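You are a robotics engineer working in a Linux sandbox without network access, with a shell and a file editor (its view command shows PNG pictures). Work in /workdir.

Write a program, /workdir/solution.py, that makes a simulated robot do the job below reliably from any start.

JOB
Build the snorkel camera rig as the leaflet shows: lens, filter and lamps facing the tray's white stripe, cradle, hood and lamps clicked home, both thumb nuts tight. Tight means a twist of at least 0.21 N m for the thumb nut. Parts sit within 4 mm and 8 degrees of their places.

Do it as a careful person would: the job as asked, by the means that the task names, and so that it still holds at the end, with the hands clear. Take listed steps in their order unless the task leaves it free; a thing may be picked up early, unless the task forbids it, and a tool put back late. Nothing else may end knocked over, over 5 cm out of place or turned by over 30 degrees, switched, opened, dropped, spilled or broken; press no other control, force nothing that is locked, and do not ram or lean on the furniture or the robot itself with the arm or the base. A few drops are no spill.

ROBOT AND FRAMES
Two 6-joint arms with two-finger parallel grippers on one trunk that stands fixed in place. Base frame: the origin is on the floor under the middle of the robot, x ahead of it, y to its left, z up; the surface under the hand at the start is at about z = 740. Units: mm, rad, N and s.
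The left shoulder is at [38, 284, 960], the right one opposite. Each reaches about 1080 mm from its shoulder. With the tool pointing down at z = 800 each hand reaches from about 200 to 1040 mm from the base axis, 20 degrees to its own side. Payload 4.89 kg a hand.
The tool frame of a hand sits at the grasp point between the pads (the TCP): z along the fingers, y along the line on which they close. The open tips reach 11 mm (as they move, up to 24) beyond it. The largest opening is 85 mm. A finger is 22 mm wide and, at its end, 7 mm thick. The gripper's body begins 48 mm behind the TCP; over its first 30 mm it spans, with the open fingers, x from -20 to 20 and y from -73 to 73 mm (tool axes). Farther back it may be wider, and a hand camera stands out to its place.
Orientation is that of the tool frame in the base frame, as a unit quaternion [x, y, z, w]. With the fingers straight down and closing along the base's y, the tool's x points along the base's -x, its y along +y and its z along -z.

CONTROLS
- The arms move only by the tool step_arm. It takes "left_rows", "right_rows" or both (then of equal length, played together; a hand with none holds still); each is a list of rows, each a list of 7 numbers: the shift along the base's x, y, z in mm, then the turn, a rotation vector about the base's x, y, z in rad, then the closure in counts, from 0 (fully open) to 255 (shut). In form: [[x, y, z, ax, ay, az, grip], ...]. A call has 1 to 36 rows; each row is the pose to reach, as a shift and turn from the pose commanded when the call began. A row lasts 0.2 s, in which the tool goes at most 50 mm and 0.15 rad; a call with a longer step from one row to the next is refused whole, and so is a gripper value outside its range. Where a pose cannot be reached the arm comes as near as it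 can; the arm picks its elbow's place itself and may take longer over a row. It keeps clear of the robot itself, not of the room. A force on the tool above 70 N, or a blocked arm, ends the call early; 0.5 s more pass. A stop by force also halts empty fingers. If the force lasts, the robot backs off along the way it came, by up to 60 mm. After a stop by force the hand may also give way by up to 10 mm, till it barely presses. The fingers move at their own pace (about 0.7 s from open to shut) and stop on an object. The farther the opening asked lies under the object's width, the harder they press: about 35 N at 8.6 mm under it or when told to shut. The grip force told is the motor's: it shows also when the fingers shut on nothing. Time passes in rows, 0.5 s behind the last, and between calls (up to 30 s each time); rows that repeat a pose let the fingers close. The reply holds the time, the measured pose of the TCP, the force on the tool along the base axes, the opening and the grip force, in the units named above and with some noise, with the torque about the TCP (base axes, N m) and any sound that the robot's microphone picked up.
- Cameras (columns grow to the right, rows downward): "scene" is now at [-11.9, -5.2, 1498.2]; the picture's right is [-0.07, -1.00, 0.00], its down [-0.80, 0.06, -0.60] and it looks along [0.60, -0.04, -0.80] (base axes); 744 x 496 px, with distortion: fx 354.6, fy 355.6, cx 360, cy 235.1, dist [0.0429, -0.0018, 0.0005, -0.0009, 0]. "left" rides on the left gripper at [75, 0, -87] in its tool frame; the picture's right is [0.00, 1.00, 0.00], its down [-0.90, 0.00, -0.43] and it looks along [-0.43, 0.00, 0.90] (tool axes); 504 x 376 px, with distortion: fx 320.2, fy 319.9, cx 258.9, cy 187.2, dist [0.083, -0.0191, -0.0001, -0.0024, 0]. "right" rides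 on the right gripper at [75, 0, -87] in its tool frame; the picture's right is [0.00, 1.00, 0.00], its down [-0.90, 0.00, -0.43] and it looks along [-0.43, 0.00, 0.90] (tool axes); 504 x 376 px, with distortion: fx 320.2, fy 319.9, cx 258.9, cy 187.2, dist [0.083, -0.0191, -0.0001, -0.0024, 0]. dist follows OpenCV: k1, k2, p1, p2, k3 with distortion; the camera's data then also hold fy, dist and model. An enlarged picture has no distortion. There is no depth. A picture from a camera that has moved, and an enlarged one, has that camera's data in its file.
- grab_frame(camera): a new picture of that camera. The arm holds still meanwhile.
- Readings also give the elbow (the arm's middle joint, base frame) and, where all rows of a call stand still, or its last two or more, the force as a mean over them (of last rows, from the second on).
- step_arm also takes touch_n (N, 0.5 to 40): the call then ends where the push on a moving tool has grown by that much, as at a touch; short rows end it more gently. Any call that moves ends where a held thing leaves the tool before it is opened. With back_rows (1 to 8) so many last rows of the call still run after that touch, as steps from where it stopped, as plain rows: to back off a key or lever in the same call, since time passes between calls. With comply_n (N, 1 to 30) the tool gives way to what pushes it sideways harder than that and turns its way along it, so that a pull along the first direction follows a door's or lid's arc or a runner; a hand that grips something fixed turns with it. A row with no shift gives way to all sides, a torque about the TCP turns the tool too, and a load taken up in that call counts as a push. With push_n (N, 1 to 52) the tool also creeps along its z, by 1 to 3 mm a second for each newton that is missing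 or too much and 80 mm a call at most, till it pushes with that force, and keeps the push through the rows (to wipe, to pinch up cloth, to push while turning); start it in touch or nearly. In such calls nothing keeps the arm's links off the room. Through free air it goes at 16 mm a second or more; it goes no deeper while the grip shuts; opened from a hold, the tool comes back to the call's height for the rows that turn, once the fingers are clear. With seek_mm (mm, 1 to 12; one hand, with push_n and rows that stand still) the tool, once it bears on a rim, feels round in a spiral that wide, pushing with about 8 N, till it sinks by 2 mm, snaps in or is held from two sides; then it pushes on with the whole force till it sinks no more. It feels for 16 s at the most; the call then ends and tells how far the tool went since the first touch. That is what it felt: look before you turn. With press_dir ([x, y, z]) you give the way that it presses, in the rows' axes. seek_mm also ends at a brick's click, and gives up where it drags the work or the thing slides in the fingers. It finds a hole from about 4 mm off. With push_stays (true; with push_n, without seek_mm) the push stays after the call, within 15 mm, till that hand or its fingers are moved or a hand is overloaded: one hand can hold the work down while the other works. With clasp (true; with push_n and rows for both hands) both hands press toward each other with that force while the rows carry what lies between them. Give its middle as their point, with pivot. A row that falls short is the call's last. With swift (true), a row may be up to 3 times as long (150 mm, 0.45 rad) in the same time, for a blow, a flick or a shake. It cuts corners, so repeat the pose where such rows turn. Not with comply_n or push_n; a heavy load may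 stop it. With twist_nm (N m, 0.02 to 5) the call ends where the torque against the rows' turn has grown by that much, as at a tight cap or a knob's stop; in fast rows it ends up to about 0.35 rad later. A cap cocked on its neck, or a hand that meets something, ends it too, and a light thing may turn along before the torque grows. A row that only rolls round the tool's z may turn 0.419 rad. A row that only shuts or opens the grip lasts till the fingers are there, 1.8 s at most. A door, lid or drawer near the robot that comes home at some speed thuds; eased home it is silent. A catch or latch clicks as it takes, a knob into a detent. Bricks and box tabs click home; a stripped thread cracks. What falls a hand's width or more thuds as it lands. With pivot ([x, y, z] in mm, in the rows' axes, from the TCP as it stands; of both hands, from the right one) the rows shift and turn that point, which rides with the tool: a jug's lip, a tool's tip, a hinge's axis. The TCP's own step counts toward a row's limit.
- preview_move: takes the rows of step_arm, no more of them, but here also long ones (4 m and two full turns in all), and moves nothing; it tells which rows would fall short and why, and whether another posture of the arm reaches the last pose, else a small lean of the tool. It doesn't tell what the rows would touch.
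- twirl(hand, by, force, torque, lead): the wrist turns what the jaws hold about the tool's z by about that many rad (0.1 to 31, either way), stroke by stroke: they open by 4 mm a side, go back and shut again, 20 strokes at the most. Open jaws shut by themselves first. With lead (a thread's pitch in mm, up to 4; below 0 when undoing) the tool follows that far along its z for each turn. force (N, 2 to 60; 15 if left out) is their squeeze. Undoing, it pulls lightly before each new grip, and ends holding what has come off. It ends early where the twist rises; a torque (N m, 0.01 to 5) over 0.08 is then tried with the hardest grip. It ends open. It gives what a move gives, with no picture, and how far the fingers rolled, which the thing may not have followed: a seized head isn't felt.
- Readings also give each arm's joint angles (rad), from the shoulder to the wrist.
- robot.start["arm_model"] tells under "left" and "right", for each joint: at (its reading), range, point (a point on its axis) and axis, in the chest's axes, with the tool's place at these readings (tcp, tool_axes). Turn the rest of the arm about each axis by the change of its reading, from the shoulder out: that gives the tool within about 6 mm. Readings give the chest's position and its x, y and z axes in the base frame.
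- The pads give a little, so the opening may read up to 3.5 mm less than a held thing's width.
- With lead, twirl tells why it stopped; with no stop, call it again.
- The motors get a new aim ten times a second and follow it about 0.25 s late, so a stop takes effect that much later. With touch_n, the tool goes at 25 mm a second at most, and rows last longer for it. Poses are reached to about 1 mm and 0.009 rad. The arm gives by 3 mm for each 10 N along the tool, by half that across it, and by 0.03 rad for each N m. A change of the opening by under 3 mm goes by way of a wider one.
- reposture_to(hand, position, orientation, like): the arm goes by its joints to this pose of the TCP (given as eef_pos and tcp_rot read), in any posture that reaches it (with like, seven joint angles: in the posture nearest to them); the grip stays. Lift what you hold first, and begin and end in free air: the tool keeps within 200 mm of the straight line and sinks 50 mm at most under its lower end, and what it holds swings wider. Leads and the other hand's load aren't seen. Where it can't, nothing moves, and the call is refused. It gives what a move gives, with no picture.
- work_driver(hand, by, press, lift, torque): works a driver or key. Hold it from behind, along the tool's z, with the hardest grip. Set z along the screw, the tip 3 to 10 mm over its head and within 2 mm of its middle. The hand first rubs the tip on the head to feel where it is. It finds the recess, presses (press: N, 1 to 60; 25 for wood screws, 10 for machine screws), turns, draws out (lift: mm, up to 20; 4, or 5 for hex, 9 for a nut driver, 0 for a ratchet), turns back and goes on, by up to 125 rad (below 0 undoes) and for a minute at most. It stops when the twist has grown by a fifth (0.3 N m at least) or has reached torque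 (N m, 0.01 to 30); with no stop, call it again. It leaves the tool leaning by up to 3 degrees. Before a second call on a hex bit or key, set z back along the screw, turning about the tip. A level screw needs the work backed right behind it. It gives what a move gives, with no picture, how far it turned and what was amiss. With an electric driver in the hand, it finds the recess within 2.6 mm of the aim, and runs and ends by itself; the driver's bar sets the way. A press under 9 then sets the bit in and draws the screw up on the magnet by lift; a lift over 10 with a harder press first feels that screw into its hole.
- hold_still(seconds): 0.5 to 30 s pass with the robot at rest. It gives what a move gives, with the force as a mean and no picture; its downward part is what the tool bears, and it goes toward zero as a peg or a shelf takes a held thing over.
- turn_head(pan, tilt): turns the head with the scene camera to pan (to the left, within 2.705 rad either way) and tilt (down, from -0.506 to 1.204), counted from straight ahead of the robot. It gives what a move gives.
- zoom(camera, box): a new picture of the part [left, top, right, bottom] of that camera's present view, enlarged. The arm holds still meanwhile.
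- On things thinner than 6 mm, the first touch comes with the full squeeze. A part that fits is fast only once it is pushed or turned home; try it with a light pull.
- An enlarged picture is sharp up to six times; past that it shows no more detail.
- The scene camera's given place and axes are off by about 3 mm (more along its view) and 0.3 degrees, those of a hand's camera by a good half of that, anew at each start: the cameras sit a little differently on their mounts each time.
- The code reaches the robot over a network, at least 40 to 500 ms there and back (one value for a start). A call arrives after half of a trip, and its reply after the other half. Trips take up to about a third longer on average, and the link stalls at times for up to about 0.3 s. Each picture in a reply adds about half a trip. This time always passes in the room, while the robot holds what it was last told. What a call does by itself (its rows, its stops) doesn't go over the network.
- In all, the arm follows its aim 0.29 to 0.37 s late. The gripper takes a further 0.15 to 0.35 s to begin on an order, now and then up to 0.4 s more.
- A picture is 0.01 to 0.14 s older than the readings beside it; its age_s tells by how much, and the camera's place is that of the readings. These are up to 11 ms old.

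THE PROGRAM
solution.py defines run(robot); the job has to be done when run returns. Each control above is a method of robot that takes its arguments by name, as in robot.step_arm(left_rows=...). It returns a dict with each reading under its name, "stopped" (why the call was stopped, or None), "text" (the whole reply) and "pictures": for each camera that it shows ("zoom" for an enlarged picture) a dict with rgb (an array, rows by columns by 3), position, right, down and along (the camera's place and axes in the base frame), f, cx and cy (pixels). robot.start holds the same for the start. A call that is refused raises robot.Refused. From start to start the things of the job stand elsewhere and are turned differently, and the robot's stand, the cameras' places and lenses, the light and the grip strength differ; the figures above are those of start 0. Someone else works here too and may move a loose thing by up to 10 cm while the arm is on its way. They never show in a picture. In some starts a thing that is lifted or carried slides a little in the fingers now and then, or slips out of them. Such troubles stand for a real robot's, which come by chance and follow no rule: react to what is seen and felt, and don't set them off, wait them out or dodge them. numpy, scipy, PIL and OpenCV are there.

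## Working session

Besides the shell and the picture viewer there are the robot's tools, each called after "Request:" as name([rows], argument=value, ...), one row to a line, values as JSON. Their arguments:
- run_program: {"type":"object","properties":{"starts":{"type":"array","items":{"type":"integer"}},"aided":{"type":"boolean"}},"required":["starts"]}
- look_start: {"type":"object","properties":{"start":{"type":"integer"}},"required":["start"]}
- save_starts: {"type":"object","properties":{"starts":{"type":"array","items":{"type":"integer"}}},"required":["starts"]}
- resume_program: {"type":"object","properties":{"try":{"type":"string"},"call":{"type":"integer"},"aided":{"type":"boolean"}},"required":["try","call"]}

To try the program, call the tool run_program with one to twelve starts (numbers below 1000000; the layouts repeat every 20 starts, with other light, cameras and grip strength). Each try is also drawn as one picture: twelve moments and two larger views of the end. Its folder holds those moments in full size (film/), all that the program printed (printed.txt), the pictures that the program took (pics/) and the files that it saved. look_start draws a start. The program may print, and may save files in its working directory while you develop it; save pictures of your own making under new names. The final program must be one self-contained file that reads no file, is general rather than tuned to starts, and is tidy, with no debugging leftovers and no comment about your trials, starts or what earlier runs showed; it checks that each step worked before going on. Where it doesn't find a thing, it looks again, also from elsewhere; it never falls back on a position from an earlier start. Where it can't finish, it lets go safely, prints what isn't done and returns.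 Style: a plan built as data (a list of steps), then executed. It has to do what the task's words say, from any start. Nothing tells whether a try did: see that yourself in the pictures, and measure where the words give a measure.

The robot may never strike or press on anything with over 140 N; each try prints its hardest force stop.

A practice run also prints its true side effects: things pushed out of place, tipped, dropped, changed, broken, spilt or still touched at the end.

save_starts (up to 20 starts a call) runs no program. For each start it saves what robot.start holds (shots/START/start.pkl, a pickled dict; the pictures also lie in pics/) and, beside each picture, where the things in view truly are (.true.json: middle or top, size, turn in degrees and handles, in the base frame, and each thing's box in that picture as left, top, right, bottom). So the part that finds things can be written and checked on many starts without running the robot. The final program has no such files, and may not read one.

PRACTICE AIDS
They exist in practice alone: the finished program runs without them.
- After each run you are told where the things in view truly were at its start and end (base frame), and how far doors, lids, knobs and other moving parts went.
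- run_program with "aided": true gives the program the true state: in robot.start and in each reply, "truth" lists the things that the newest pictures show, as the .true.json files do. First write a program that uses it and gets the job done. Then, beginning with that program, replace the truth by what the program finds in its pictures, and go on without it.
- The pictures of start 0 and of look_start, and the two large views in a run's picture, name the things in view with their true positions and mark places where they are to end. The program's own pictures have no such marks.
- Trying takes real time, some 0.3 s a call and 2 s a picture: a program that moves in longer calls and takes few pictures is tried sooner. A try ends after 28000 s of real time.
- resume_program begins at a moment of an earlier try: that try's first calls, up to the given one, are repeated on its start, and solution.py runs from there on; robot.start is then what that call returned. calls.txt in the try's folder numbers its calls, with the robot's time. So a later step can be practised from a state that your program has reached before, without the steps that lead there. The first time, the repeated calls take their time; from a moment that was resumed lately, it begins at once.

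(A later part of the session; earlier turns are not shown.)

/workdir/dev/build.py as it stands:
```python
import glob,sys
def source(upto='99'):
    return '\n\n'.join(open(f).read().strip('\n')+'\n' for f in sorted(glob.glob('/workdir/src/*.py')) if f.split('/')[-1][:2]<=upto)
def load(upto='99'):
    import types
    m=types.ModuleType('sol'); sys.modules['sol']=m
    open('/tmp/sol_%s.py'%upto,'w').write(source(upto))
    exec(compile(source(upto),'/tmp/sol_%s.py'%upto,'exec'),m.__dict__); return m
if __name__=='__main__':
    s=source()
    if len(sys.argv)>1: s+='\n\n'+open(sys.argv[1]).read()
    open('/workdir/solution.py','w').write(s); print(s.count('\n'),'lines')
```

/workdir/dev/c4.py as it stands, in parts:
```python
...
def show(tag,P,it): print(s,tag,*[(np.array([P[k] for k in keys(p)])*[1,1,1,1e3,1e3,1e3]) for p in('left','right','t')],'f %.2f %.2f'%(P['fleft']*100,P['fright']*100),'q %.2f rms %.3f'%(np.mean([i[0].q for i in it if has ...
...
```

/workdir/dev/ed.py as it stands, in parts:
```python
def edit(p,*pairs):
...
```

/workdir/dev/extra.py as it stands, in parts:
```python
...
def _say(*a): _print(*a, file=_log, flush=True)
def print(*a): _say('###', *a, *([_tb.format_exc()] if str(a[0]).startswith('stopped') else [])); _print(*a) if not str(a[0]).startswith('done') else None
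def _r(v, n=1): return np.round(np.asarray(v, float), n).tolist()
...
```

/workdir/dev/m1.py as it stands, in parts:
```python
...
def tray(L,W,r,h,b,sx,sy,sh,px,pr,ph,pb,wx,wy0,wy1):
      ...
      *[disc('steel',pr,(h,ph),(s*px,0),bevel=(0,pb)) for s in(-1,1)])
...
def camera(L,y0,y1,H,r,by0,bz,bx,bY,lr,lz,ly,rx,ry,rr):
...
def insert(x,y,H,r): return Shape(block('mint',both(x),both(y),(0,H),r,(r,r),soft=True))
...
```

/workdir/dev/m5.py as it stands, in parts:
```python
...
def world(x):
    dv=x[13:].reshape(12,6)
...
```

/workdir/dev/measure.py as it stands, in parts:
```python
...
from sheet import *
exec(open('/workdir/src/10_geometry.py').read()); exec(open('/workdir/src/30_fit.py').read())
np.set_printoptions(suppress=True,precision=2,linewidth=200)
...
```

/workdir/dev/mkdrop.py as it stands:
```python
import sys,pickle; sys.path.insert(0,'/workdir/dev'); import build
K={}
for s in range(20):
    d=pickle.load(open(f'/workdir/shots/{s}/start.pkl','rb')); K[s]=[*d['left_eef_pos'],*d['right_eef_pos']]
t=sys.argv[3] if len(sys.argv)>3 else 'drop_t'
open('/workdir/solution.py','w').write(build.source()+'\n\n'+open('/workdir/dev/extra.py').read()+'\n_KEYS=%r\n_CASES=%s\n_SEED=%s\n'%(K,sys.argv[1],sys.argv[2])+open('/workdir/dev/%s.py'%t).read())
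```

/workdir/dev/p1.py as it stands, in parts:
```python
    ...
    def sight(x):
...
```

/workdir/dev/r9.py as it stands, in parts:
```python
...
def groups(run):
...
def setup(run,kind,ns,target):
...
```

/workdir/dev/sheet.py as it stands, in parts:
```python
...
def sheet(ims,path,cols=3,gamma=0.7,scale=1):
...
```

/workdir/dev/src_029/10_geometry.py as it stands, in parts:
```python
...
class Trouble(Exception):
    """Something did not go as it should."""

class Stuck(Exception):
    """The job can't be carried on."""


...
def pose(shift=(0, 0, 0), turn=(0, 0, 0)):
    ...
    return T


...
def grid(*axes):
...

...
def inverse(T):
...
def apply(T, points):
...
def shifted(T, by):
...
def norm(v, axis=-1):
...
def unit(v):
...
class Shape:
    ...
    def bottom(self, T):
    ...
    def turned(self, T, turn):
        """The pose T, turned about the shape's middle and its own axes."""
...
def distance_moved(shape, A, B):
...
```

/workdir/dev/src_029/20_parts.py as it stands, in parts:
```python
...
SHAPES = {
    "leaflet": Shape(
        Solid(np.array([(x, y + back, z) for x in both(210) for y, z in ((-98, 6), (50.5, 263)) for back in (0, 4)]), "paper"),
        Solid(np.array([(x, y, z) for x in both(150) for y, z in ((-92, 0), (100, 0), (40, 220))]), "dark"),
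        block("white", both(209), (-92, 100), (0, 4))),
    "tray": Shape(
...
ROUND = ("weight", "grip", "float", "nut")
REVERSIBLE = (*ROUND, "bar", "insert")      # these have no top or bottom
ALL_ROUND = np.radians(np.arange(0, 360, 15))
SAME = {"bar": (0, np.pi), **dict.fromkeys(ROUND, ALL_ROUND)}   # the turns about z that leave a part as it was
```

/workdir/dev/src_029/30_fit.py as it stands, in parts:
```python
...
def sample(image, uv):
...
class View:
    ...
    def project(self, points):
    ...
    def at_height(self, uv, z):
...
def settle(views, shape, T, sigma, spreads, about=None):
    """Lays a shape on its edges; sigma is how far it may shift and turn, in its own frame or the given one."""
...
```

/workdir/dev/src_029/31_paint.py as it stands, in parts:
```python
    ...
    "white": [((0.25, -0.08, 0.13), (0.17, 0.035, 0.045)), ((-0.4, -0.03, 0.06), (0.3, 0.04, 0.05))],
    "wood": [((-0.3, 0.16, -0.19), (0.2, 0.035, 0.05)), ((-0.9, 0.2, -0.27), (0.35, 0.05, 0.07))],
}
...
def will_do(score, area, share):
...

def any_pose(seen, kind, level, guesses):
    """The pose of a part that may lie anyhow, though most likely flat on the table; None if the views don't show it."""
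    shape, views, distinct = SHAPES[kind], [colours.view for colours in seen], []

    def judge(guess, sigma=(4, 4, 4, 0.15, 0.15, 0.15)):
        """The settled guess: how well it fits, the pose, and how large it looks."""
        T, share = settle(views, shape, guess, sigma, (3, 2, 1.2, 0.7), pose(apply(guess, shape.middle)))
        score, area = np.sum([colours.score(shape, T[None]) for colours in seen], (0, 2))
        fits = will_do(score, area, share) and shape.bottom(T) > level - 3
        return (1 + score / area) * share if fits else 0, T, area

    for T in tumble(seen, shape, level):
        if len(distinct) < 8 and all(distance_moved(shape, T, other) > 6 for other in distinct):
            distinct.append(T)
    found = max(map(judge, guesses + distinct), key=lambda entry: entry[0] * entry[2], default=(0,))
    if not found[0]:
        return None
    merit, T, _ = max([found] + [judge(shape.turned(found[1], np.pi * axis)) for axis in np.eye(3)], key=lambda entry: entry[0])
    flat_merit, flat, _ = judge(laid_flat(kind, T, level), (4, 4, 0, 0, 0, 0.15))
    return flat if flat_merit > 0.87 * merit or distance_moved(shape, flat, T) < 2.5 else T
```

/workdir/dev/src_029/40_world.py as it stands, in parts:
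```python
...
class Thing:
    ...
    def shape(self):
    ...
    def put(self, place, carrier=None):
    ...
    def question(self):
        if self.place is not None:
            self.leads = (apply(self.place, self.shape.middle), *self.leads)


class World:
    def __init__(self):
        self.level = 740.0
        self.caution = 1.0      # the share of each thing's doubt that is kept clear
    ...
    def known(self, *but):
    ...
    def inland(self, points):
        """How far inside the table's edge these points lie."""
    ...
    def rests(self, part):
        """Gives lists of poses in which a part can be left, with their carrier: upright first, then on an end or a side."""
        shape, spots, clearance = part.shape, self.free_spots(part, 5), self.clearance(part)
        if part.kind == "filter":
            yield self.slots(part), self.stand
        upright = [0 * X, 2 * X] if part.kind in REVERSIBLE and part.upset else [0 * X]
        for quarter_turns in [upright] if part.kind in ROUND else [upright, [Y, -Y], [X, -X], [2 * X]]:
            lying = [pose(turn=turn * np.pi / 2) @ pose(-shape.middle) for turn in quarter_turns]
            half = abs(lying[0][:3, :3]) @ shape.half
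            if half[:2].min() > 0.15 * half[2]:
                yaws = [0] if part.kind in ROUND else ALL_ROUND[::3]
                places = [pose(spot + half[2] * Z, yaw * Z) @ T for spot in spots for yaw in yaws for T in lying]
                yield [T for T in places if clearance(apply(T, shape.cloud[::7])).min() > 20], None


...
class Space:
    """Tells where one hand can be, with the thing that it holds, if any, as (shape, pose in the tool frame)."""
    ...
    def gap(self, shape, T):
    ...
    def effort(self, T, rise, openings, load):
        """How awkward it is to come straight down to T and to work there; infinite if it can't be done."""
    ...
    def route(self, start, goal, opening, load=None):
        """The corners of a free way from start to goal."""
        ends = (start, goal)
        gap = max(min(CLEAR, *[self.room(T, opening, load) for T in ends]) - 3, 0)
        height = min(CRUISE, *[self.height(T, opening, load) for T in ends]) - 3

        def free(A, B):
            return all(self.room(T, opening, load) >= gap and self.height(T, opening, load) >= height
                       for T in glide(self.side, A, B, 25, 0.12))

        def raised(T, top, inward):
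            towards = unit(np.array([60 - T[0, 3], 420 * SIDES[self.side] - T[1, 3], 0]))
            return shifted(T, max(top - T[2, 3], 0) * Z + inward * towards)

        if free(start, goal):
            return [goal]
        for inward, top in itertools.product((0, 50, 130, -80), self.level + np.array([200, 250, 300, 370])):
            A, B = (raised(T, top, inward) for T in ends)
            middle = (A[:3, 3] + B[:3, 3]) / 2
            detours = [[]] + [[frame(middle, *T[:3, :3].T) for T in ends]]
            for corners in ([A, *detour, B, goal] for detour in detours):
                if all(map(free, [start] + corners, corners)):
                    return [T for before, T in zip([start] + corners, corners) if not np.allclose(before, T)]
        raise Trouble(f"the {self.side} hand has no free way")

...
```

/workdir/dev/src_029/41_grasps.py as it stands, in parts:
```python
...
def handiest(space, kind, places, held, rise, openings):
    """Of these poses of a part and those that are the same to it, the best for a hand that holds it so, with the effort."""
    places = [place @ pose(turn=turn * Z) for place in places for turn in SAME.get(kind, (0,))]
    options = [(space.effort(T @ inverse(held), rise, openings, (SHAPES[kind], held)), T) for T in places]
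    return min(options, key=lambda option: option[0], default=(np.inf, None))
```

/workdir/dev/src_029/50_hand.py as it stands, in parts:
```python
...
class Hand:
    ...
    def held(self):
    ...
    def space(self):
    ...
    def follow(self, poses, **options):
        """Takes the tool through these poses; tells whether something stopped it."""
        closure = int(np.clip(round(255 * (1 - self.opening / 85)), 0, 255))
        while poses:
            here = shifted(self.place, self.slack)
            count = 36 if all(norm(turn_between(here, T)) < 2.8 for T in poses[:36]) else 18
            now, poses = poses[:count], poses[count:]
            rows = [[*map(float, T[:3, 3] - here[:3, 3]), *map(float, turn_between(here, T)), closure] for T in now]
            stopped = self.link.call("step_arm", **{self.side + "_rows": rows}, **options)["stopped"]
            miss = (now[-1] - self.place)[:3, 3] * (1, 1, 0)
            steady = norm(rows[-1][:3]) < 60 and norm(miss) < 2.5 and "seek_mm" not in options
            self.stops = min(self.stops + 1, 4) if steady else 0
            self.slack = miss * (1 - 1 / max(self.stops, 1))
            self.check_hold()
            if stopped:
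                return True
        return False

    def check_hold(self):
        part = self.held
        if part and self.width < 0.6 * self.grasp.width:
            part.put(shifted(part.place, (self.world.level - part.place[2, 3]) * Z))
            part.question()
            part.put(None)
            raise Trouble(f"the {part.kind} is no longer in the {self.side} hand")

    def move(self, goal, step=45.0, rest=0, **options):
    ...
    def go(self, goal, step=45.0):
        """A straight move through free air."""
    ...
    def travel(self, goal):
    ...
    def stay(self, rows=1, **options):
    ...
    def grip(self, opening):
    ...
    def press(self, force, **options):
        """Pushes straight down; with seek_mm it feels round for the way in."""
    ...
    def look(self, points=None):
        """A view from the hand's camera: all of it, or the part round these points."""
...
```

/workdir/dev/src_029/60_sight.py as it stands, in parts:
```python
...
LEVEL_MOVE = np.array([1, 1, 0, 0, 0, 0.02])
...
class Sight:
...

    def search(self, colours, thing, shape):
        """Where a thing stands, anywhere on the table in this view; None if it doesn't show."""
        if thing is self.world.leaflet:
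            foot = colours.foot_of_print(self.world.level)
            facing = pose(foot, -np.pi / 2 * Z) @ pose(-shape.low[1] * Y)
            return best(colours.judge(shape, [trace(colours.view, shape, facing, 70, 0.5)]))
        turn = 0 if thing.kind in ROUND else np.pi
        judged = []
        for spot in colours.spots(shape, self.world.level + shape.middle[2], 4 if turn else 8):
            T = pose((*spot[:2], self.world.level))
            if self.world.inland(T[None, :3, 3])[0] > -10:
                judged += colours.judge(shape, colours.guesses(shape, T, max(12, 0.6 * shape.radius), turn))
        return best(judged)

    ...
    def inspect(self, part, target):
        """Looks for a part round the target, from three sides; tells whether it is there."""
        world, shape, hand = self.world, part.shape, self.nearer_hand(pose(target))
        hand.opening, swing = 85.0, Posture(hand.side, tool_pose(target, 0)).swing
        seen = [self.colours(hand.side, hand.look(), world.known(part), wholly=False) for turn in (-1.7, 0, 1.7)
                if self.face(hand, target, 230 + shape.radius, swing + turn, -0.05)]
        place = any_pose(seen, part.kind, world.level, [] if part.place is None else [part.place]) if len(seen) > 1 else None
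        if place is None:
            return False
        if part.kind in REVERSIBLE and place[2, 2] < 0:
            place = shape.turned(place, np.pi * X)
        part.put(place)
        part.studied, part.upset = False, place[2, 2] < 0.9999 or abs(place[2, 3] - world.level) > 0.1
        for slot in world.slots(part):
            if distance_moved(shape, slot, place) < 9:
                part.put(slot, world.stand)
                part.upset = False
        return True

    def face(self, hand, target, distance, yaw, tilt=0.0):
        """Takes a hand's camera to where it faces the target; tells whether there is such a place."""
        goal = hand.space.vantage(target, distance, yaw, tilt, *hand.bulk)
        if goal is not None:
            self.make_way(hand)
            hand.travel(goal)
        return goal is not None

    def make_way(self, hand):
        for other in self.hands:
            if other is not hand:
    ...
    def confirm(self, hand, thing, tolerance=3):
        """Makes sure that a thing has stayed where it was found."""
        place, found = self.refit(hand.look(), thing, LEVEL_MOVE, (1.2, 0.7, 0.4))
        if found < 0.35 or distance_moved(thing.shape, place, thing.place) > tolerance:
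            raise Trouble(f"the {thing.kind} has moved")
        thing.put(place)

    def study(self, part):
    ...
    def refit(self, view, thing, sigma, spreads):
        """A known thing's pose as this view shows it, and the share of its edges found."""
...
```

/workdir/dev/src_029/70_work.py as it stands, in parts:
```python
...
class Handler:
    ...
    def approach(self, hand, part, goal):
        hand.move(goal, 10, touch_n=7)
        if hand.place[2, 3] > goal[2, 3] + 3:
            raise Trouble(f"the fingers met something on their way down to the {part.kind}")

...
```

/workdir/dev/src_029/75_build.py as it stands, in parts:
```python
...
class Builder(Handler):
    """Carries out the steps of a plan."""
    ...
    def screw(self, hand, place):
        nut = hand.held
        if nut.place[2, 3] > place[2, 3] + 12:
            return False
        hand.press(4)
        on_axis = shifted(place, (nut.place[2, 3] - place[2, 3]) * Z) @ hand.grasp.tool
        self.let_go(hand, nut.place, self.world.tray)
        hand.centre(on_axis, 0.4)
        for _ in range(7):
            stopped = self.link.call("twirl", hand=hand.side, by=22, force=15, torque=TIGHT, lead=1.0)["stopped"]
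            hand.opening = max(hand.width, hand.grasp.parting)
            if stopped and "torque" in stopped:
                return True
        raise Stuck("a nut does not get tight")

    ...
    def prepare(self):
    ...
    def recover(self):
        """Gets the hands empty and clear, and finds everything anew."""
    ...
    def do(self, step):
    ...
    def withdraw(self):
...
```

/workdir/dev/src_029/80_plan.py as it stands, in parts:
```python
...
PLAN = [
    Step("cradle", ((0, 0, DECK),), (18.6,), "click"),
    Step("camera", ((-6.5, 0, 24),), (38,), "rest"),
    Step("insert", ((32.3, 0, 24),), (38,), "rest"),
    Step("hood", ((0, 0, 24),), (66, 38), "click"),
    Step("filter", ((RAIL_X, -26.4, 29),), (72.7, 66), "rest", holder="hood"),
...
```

```bash
cd /workdir && export OMP_NUM_THREADS=1 && cat > /tmp/e1.py <<'E'
import sys; sys.path.insert(0,'dev')
from ed import edit
edit('src/10_geometry.py',('''class Stuck(Exception):''','''class NoWay(Trouble):
    """A hand has no free way to its goal."""


class Stuck(Exception):'''))
edit('src/20_parts.py',('''REVERSIBLE = (*ROUND, "bar", "insert")      # these have no top or bottom
''','''REVERSIBLE = (*ROUND, "bar")    # these look the same either way up
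LETTERING = grid([4], np.arange(-10, 11), np.arange(29, 36))    # points on the insert's upper line of print
'''))
edit('src/31_paint.py',
('''((-0.9, 0.2, -0.27), (0.35, 0.05, 0.07))],''','''((-0.9, 0.2, -0.27), (0.35, 0.05, 0.07)),
             ((-0.33, 0.11, -0.09), (0.15, 0.025, 0.03))],'''),
('''def any_pose(seen, kind, level, guesses):
    """The pose of a part that may lie anyhow, though most likely flat on the table; None if the views don't show it."""''',
'''def ink(views, T):
    """How much print the views show where an insert with this pose has it."""
    total = 0
    for view, face in itertools.product(views, (T, T @ pose(turn=np.pi * Z))):
        points = apply(face, LETTERING)
        facing = unit(view.camera[:3, 3] - points[0]) @ face[:3, 0]
        total += max(facing - 0.2, 0) * np.log(sample(view.rgb, view.project(points))[:, 1] + 12).std()
    return total


def any_pose(seen, kind, level, guesses, gap):
    """The pose of a part that lies anyhow, on the table or on a thing (gap tells how far those are); None if it doesn't show."""'''),
('''        fits = will_do(score, area, share) and shape.bottom(T) > level - 3
        return (1 + score / area) * share if fits else 0, T, area
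''','''        borne = shape.bottom(T) > level - 3 and (shape.bottom(T) < level + 4 or gap(shape, T) < 5)
        return (1 + score / area) * share if borne and will_do(score, area, share) else 0, T, area
'''))
edit('src/40_world.py',
('''            self.leads = (apply(self.place, self.shape.middle), *self.leads)
''','''            self.leads = (apply(self.place, self.shape.middle), *self.leads)

    def lose(self):
        self.question()
        self.put(None)
'''),
(('''        upright = [0 * X, 2 * X]''','''                places = [pose(spot'''),'''        for quarter_turns in [[0 * X], [Y], [2 * X]] if part.kind in ROUND else [[0 * X], [Y, -Y], [X, -X], [2 * X]]:
            lying = [pose(turn=turn * np.pi / 2) @ pose(-shape.middle) for turn in quarter_turns]
            half = abs(lying[0][:3, :3]) @ shape.half
            if half[:2].min() > 0.15 * half[2]:
                yaws = [0] if part.kind in ROUND and abs(lying[0][2, 2]) > 0.5 else ALL_ROUND[::3]
'''),
('raise Trouble(f"the {self.side} hand has no free way")','raise NoWay(f"the {self.side} hand has no free way")'))
edit('src/41_grasps.py',
('''    options = [(space.effort(T @ inverse(held), rise, openings, (SHAPES[kind], held)), T) for T in places]
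''','''    options = [(space.effort(T @ inverse(held), rise, openings, (SHAPES[kind], held)), T) for T in places
               if abs(T[2, :3] @ held[1, :3]) < 0.25]   # the fingers are to open sideways
'''))
edit('src/50_hand.py',
('''            if stopped:
                return True
''','''            if stopped:
                return "left the tool" not in stopped
'''),
('''            part.question()
            part.put(None)
''','''            part.lose()
'''))
edit('src/60_sight.py',
(('''        seen = [self.colours(hand.side, hand.look(), world.known(part), wholly=False)''','''        part.studied, part.upset = False, place[2, 2]'''),
'''        seen = [self.colours(hand.side, hand.look(), world.known(part), wholly=False) for turn in (-1.7, 0, 1.7)
                if self.face(hand, target, 230 + shape.radius, swing + turn, -0.05)]
        for colours in seen:
            colours.open &= self.over_table(colours.view)
        before = [] if part.place is None else [part.place]
        place = any_pose(seen, part.kind, world.level, before, Space(hand.side, world, part).gap) if len(seen) > 1 else None
        if place is None:
            return False
        either_way = place, shape.turned(place, np.pi * X)
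        if part.kind == "insert":
            place = max(either_way, key=partial(ink, [colours.view for colours in seen]))
        elif part.kind in REVERSIBLE:
            place = max(either_way, key=lambda T: T[:3, 2] @ sum([P[:3, 2] for P in before], 0.3 * Z))
        part.put(place)
'''),
('''    def search(self, colours, thing, shape):''','''    def over_table(self, view):
        """A mask of the pixels that have the table behind them."""
        pixels = grid(*[np.arange(n) for n in view.size])
        return (self.world.inland(view.at_height(pixels, self.world.level)) > -25).reshape(view.size).T

    def search(self, colours, thing, shape):'''),
('''        if goal is not None:
            self.make_way(hand)
            hand.travel(goal)
        return goal is not None
''','''        if goal is not None:
            with suppress(NoWay):
                self.make_way(hand)
                hand.travel(goal)
                return True
        return False
'''),
('''        if place is None:
            place, thing.studied = self.search(colours, thing, shape), False
        if place is None:
            raise Trouble(f"the {thing.kind} is not where it was")
        thing.put(settle([view], shape, place, LEVEL_MOVE, (0.6, 0.35))[0])
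''','''        if place is None:
            place, found = self.refit(view, thing, 4 * LEVEL_MOVE, (3, 2, 1.2, 0.7))
            if found < 0.55:
                place, thing.studied = self.search(colours, thing, shape), False
        if place is None:
            raise Trouble(f"the {thing.kind} is not where it was")
        thing.put(place)
        thing.put(self.refit(view, thing, 2 * LEVEL_MOVE, (1.6, 1.0, 0.6, 0.35))[0])
'''),
('''        if found < 0.35 or distance_moved(thing.shape, place, thing.place) > tolerance:
''','''        if found < 0.35 or distance_moved(thing.shape, place, thing.place) > tolerance:
            if thing.upset:
                thing.lose()
'''))
edit('src/70_work.py',
('''        hand.move(goal, 10, touch_n=7)
        if hand.place[2, 3] > goal[2, 3] + 3:''','''        if hand.move(goal, 10, touch_n=7) and hand.place[2, 3] > goal[2, 3] + 3:'''))
edit('src/75_build.py',
('''        hand.press(4)
''','''        if nut.place[2, 3] < place[2, 3] + 3.5:
            nut.put(nut.shape.turned(nut.place, np.pi * X), hand)
            raise Trouble("the nut slides over the thread this way up")
        hand.press(4)
'''))
E
python /tmp/e1.py && python dev/r9.py all 029_start12 029_start2 029_start105 029_start106 029_start109 029_start13 028_start7 026_start4 027_start6 2>&1 | cut -c1-200
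```

```text
029_start12 72 cradle True [552.9 172.8 752.9] [0. 0. 1.] home [([553.0, 173.0, 752.0], 74.0, 0)] 17s
029_start12 400 nut True [ 654.4 -163.3  747.9] [-0.  0.  1.] home [([654.0, -163.0, 747.0], 102.0, 0)] 9s
029_start12 423 nut True [ 387.4 -458.8  747.9] [ 0. -0.  1.] home [([387.0, -458.0, 747.0], 139.0, 0)] 8s
029_start2 392 nut True [ 347.3 -171.7  747.4] [ 0. -0.  1.] home [([347.0, -171.0, 747.0], 139.0, 180)] 9s
029_start2 414 nut True [ 404.9 -235.1  747.4] [-0.  0.  1.] home [([405.0, -235.0, 747.0], 124.0, 180)] 8s
029_start105 310 float True [ 735.7 -175.1  762.4] [ 0.3  -0.15  0.94] UPSET [([736.0, -175.0, 761.0], 72.0, 161)] 9s
029_start105 335 float True [529.1 149.7 754.7] [0. 0. 1.] home [] 9s
029_start106 202 weight True [ 510.5 -148.1  746.5] [-0. -0.  1.] home [([510.0, -148.0, 746.0], 166.0, 180)] 8s
029_start109 388 nut True [594.3  32.5 747.1] [-0.  0.  1.] home [([594.0, 32.0, 747.0], -42.0, 0)] 8s
029_start13 442 lamp True [1080.7 -366.7  758. ] [-1. -0.  0.] UPSET [([1080.0, -367.0, 758.0], -131.0, 90)] 9s
029_start13 466 lamp True [ 438.  -151.4  762.2] [ 0. -0.  1.] home [([438.0, -152.0, 761.0], -135.0, 0)] 9s
028_start7 49 cradle True [ 556.6 -120.5  752.9] [-0. -0.  1.] home [([557.0, -120.0, 752.0], 9.0, 0)] 9s
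028_start7 61 cradle True [ 557.3 -127.6  752.9] [ 0. -0.  1.] home [([557.0, -127.0, 752.0], 9.0, 0)] 9s
028_start7 101 insert True [598.1  58.1 744.9] [ 1. -0. -0.] UPSET [([598.0, 59.0, 744.0], 78.0, 90)] 7s
028_start7 127 insert True [588.9  58.9 761. ] [0. 0. 1.] home [([589.0, 60.0, 760.0], 46.0, 0)] 7s
026_start4 49 camera True [492.2 164.2 755.9] [ 0. -1. -0.] UPSET [([493.0, 164.0, 755.0], -27.0, 90)] 10s
026_start4 73 camera True [499.1 179.6 761.9] [-0. -0.  1.] home [([499.0, 180.0, 761.0], 0.0, 0)] 10s
026_start4 105 insert True [ 534.7 -109.7  744.5] [ 1. -0. -0.] UPSET [([535.0, -111.0, 744.0], 159.0, 90)] 8s
027_start6 47 insert True [601.4  74.7 744.3] [ 1. -0.  0.] UPSET [([602.0, 75.0, 744.0], -12.0, 90)] 6s
027_start6 68 insert True [543.8 127.6 744.3] [ 1. -0. -0.] UPSET [([544.0, 128.0, 744.0], 178.0, 90)] 8s
027_start6 94 insert True [ 441.3 -210.   760.4] [-0.  0.  1.] home [([441.0, -211.0, 760.0], 180.0, 0)] 6s
027_start6 126 float True [472.2 -87.9 766.3] [0.86 0.52 0.  ] UPSET [([472.0, -88.0, 765.0], 44.0, 90)] 8s
027_start6 150 float True [ 559.2 -209.6  754.3] [-0.  0. -1.] UPSET [] 9s
027_start6 187 filter True [431.8 101.3 741.9] [-0.  1. -0.] UPSET [] 9s
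027_start6 214 filter True [712.1 374.4 775.5] [0. 0. 1.] home [] 9s
027_start6 238 filter True [710.3 373.4 775.5] [0. 0. 1.] home [] 10s
```

```bash
cd /workdir && export OMP_NUM_THREADS=1 && cat > /tmp/t3.py <<'E'
import sys; sys.path.insert(0,'dev')
import r9,views,numpy as np,sheet
m=r9.m; ims=[]
for run in ['028_start7','026_start4','027_start6']:
    for kind,ns,target in r9.groups(run):
        if kind!='insert': continue
        B,part,V=r9.setup(run,kind,ns,target); B.sight.inspect(part,target); T=part.place
        print(run,ns[0],'%.3f %.3f'%(m.ink(V,T),m.ink(V,part.shape.turned(T,np.pi*m.X))))
        v=max(V,key=lambda v:abs(m.unit(m.apply(m.inverse(T),v.camera[:3,3]))[0])); s=np.sign(m.apply(m.inverse(T),v.camera[:3,3])[0])
        uv=v.project(m.apply(T,m.grid(np.arange(42,-2,-0.2),s*np.arange(-18,18,0.2),[4*s])[:,::-1])); ims.append(m.sample(v.rgb,uv).reshape(220,180,3).astype(np.uint8))
sheet.sheet(ims,'pics/crop.png',8,0.8)
E
python /tmp/t3.py; cat dev/s1.py
```

```text
028_start7 101 0.337 0.052
028_start7 127 0.055 0.024
026_start4 105 0.563 0.524
027_start6 47 0.496 0.017
027_start6 68 0.491 0.023
027_start6 94 0.055 0.019
"""salvage chains on synthetic poses: s1.py layouts kinds"""
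import sys,time,pickle,types; sys.path.insert(0,'dev')
import build,numpy as np
m=build.load()
class Stop(Exception): pass
def builder(i):
    B=m.Builder(types.SimpleNamespace(start={})); things,B.world.outline=pickle.load(open(f'dev/world{i}.pkl','rb'))
    for t,(k,T) in zip(B.world.things,things):
        if t.carrier is None: t.local=T
    return B
def chain(B,part):
    out=[]
    for n in range(4):
        def pick(p,c):
            for g,(places,_) in enumerate(B.world.rests(p)):
                e,P=m.handiest(m.Space(c.hand.side,B.world,p),p.kind,places,m.inverse(c.grasp.tool),0,[c.grasp.parting])
                if e<np.inf: break
            out.append('%s%d>%d(%.1f)%s'%(c.hand.side[0],np.degrees(np.arcsin((c.place@c.grasp.tool)[2,0])),np.degrees(np.arcsin((P@c.grasp.tool)[2,0])),c.effort,np.round(P[2,:3]).astype(int))); p.put(P); raise Stop
        B.pick=pick
        try: out.append('NONE'); B.salvage(part); break
        except Stop: out.remove('NONE')
        if part.place[2,2]>.99 or (part.kind in m.REVERSIBLE and part.place[2,2]<-.99): break
    return ' '.join(out)
if __name__=='__main__':
  rng=np.random.default_rng(0)
  for i in eval(sys.argv[1]):
    for kind in sys.argv[2].split(','):
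        for turn in eval(sys.argv[3]) if len(sys.argv)>3 else [(1,0,0),(-1,0,0),(0,1,0),(2,0,0)]:
            B=builder(i); part=B.world.loose(kind)[0]; spot=B.world.free_spots(part,3)[-1]
            T=m.pose(spot,rng.uniform(0,6.28)*m.Z)@m.pose(turn=np.array(turn)*np.pi/2)@m.pose(-part.shape.middle); part.put(m.shifted(T,(740-part.shape.bottom(T))*m.Z)); part.upset=True
            t0=time.time(); print(i,kind,turn,chain(B,part),'%.0fs'%(time.time()-t0),flush=True)
```

View /workdir/pics/crop.png

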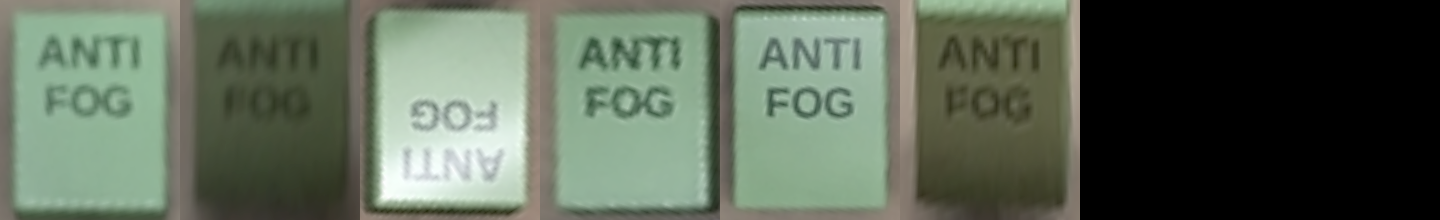

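```bash
cd /workdir && export OMP_NUM_THREADS=1 && cat > /tmp/e2.py <<'E'
import sys; sys.path.insert(0,'dev')
from ed import edit
edit('src/20_parts.py',('grid([4], np.arange(-10, 11), np.arange(29, 36))    #','grid([4], np.arange(-10, 11, 1.5), [30, 32, 34]).reshape(-1, 3, 3)    #'))
edit('src/31_paint.py',
('''        facing = unit(view.camera[:3, 3] - points[0]) @ face[:3, 0]
        total += max(facing - 0.2, 0) * np.log(sample(view.rgb, view.project(points))[:, 1] + 12).std()
''','''        facing = unit(view.camera[:3, 3] - points[0, 0]) @ face[:3, 0]
        shade = np.log(sample(view.rgb, view.project(points))[..., 1] + 12)
        total += max(facing - 0.2, 0) * np.median(abs(np.diff(shade, 2, axis=0)))
'''))
E
python /tmp/e2.py; python /tmp/t3.py; sed -i 's/ or (part.kind in m.REVERSIBLE and part.place\[2,2\]<-.99)//' dev/s1.py; timeout 400 python dev/s1.py "[2,12]" nut,insert,grip,weight,float "[(2,0,0),(1,0,0)]"
```

```text
028_start7 101 0.788 0.010
028_start7 127 0.101 0.008
026_start4 105 1.014 0.026
027_start6 47 1.207 0.010
027_start6 68 1.446 0.012
027_start6 94 0.099 0.004
2 nut (2, 0, 0) r-29>60(1.3)[ 1 -1  0] l60>-30(1.9)[0 0 1] 65s
2 nut (1, 0, 0) r-30>60(2.0)[0 0 1] 16s
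2 insert (2, 0, 0) r-30>60(1.2)[ 0 -1  0] l-30>59(2.2)[0 0 1] 14s
2 insert (1, 0, 0) r-30>60(1.2)[0 0 1] 8s
2 grip (2, 0, 0) l-30>60(1.5)[-1 -1  0] l-30>59(2.4)[0 0 1] 40s
2 grip (1, 0, 0) l-30>59(1.7)[0 0 1] 8s
2 weight (2, 0, 0) r-30>60(1.4)[ 1 -1  0] r-45>45(3.0)[0 0 1] 48s
2 weight (1, 0, 0) r0>30(0.9)[0 1 0] l-45>45(1.4)[0 0 1] 55s
2 float (2, 0, 0) r-29>59(1.0)[1 0 0] r-30>59(1.3)[0 0 1] 44s
2 float (1, 0, 0) r-30>59(1.1)[0 0 1] 23s
```

```bash
cd /workdir && export OMP_NUM_THREADS=1 OPENBLAS_NUM_THREADS=1 && cat > dev/drop_plan.py <<'E'
# experiment: the real plan, with parts let fall on purpose near the end of the way to their seats
_todo = []; _rng = [None]
_travel = Hand.travel
def _travel2(self, goal):
    part = self.held
    if part and part.kind in _todo and _sys._getframe(1).f_code.co_name == 'bring' and _sys._getframe(2).f_code.co_name == 'seat':
        _todo.remove(part.kind)
        corners = self.space.route(self.place, goal, *self.bulk)
        for c in corners[:-1]: self.go(c)
        back = (self.place - goal)[:3, 3]; d = _rng[0].choice([0, 4, 12, 25, 45])
        self.go(shifted(goal, unit(back) * min(d, norm(back))))
        _say('=== drop', part.kind, d, _r((inverse(self.world.tray.place) @ part.place)[:3, 3]))
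        self.grip(min(self.width + 14, 85)); self.stay(3); self.grip(0)
        raise Trouble('still held')
    _travel(self, goal)
Hand.travel = _travel2
def run(robot):
    s = min(_KEYS, key=lambda k: norm(np.array(_KEYS[k]) - [*robot.start['left_eef_pos'], *robot.start['right_eef_pos']]))
    _rng[0] = np.random.default_rng(s + _SEED); _todo[:] = _CASES[s]
    B = Builder(robot); B.prepare(); last = max(k for k, st in enumerate(PLAN) if st.kind in _todo)
    for step in PLAN[:last + 1]:
        try: B.do(step); _say('=== done', step.kind)
        except Exception as e:
            _say(_tb.format_exc()); _say('=== FAILED', step.kind, repr(e)); _print('FAILED', step.kind, repr(e)); B.world.caution = 1
            if step.kind not in ('insert', 'filter', 'hood', 'camera', 'lamp'): break
            with suppress(Trouble): B.recover()
    B.withdraw()
E
python dev/fake.py "[2]" q | tail -3; H="['cradle','camera','insert','hood','filter']"; python dev/mkdrop.py "{3:$H, 4:$H, 10:$H, 17:$H, 5:['weight','grip','bar','weight'], 9:['weight','grip','bar','grip'], 11:['float','nut','lamp','bar'], 18:['float','nut','lamp','nut']}" 1 drop_plan
```

```text
2 lam:r-15/4 RELAY | sim 949 s, 314 calls, cpu 71 s
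```

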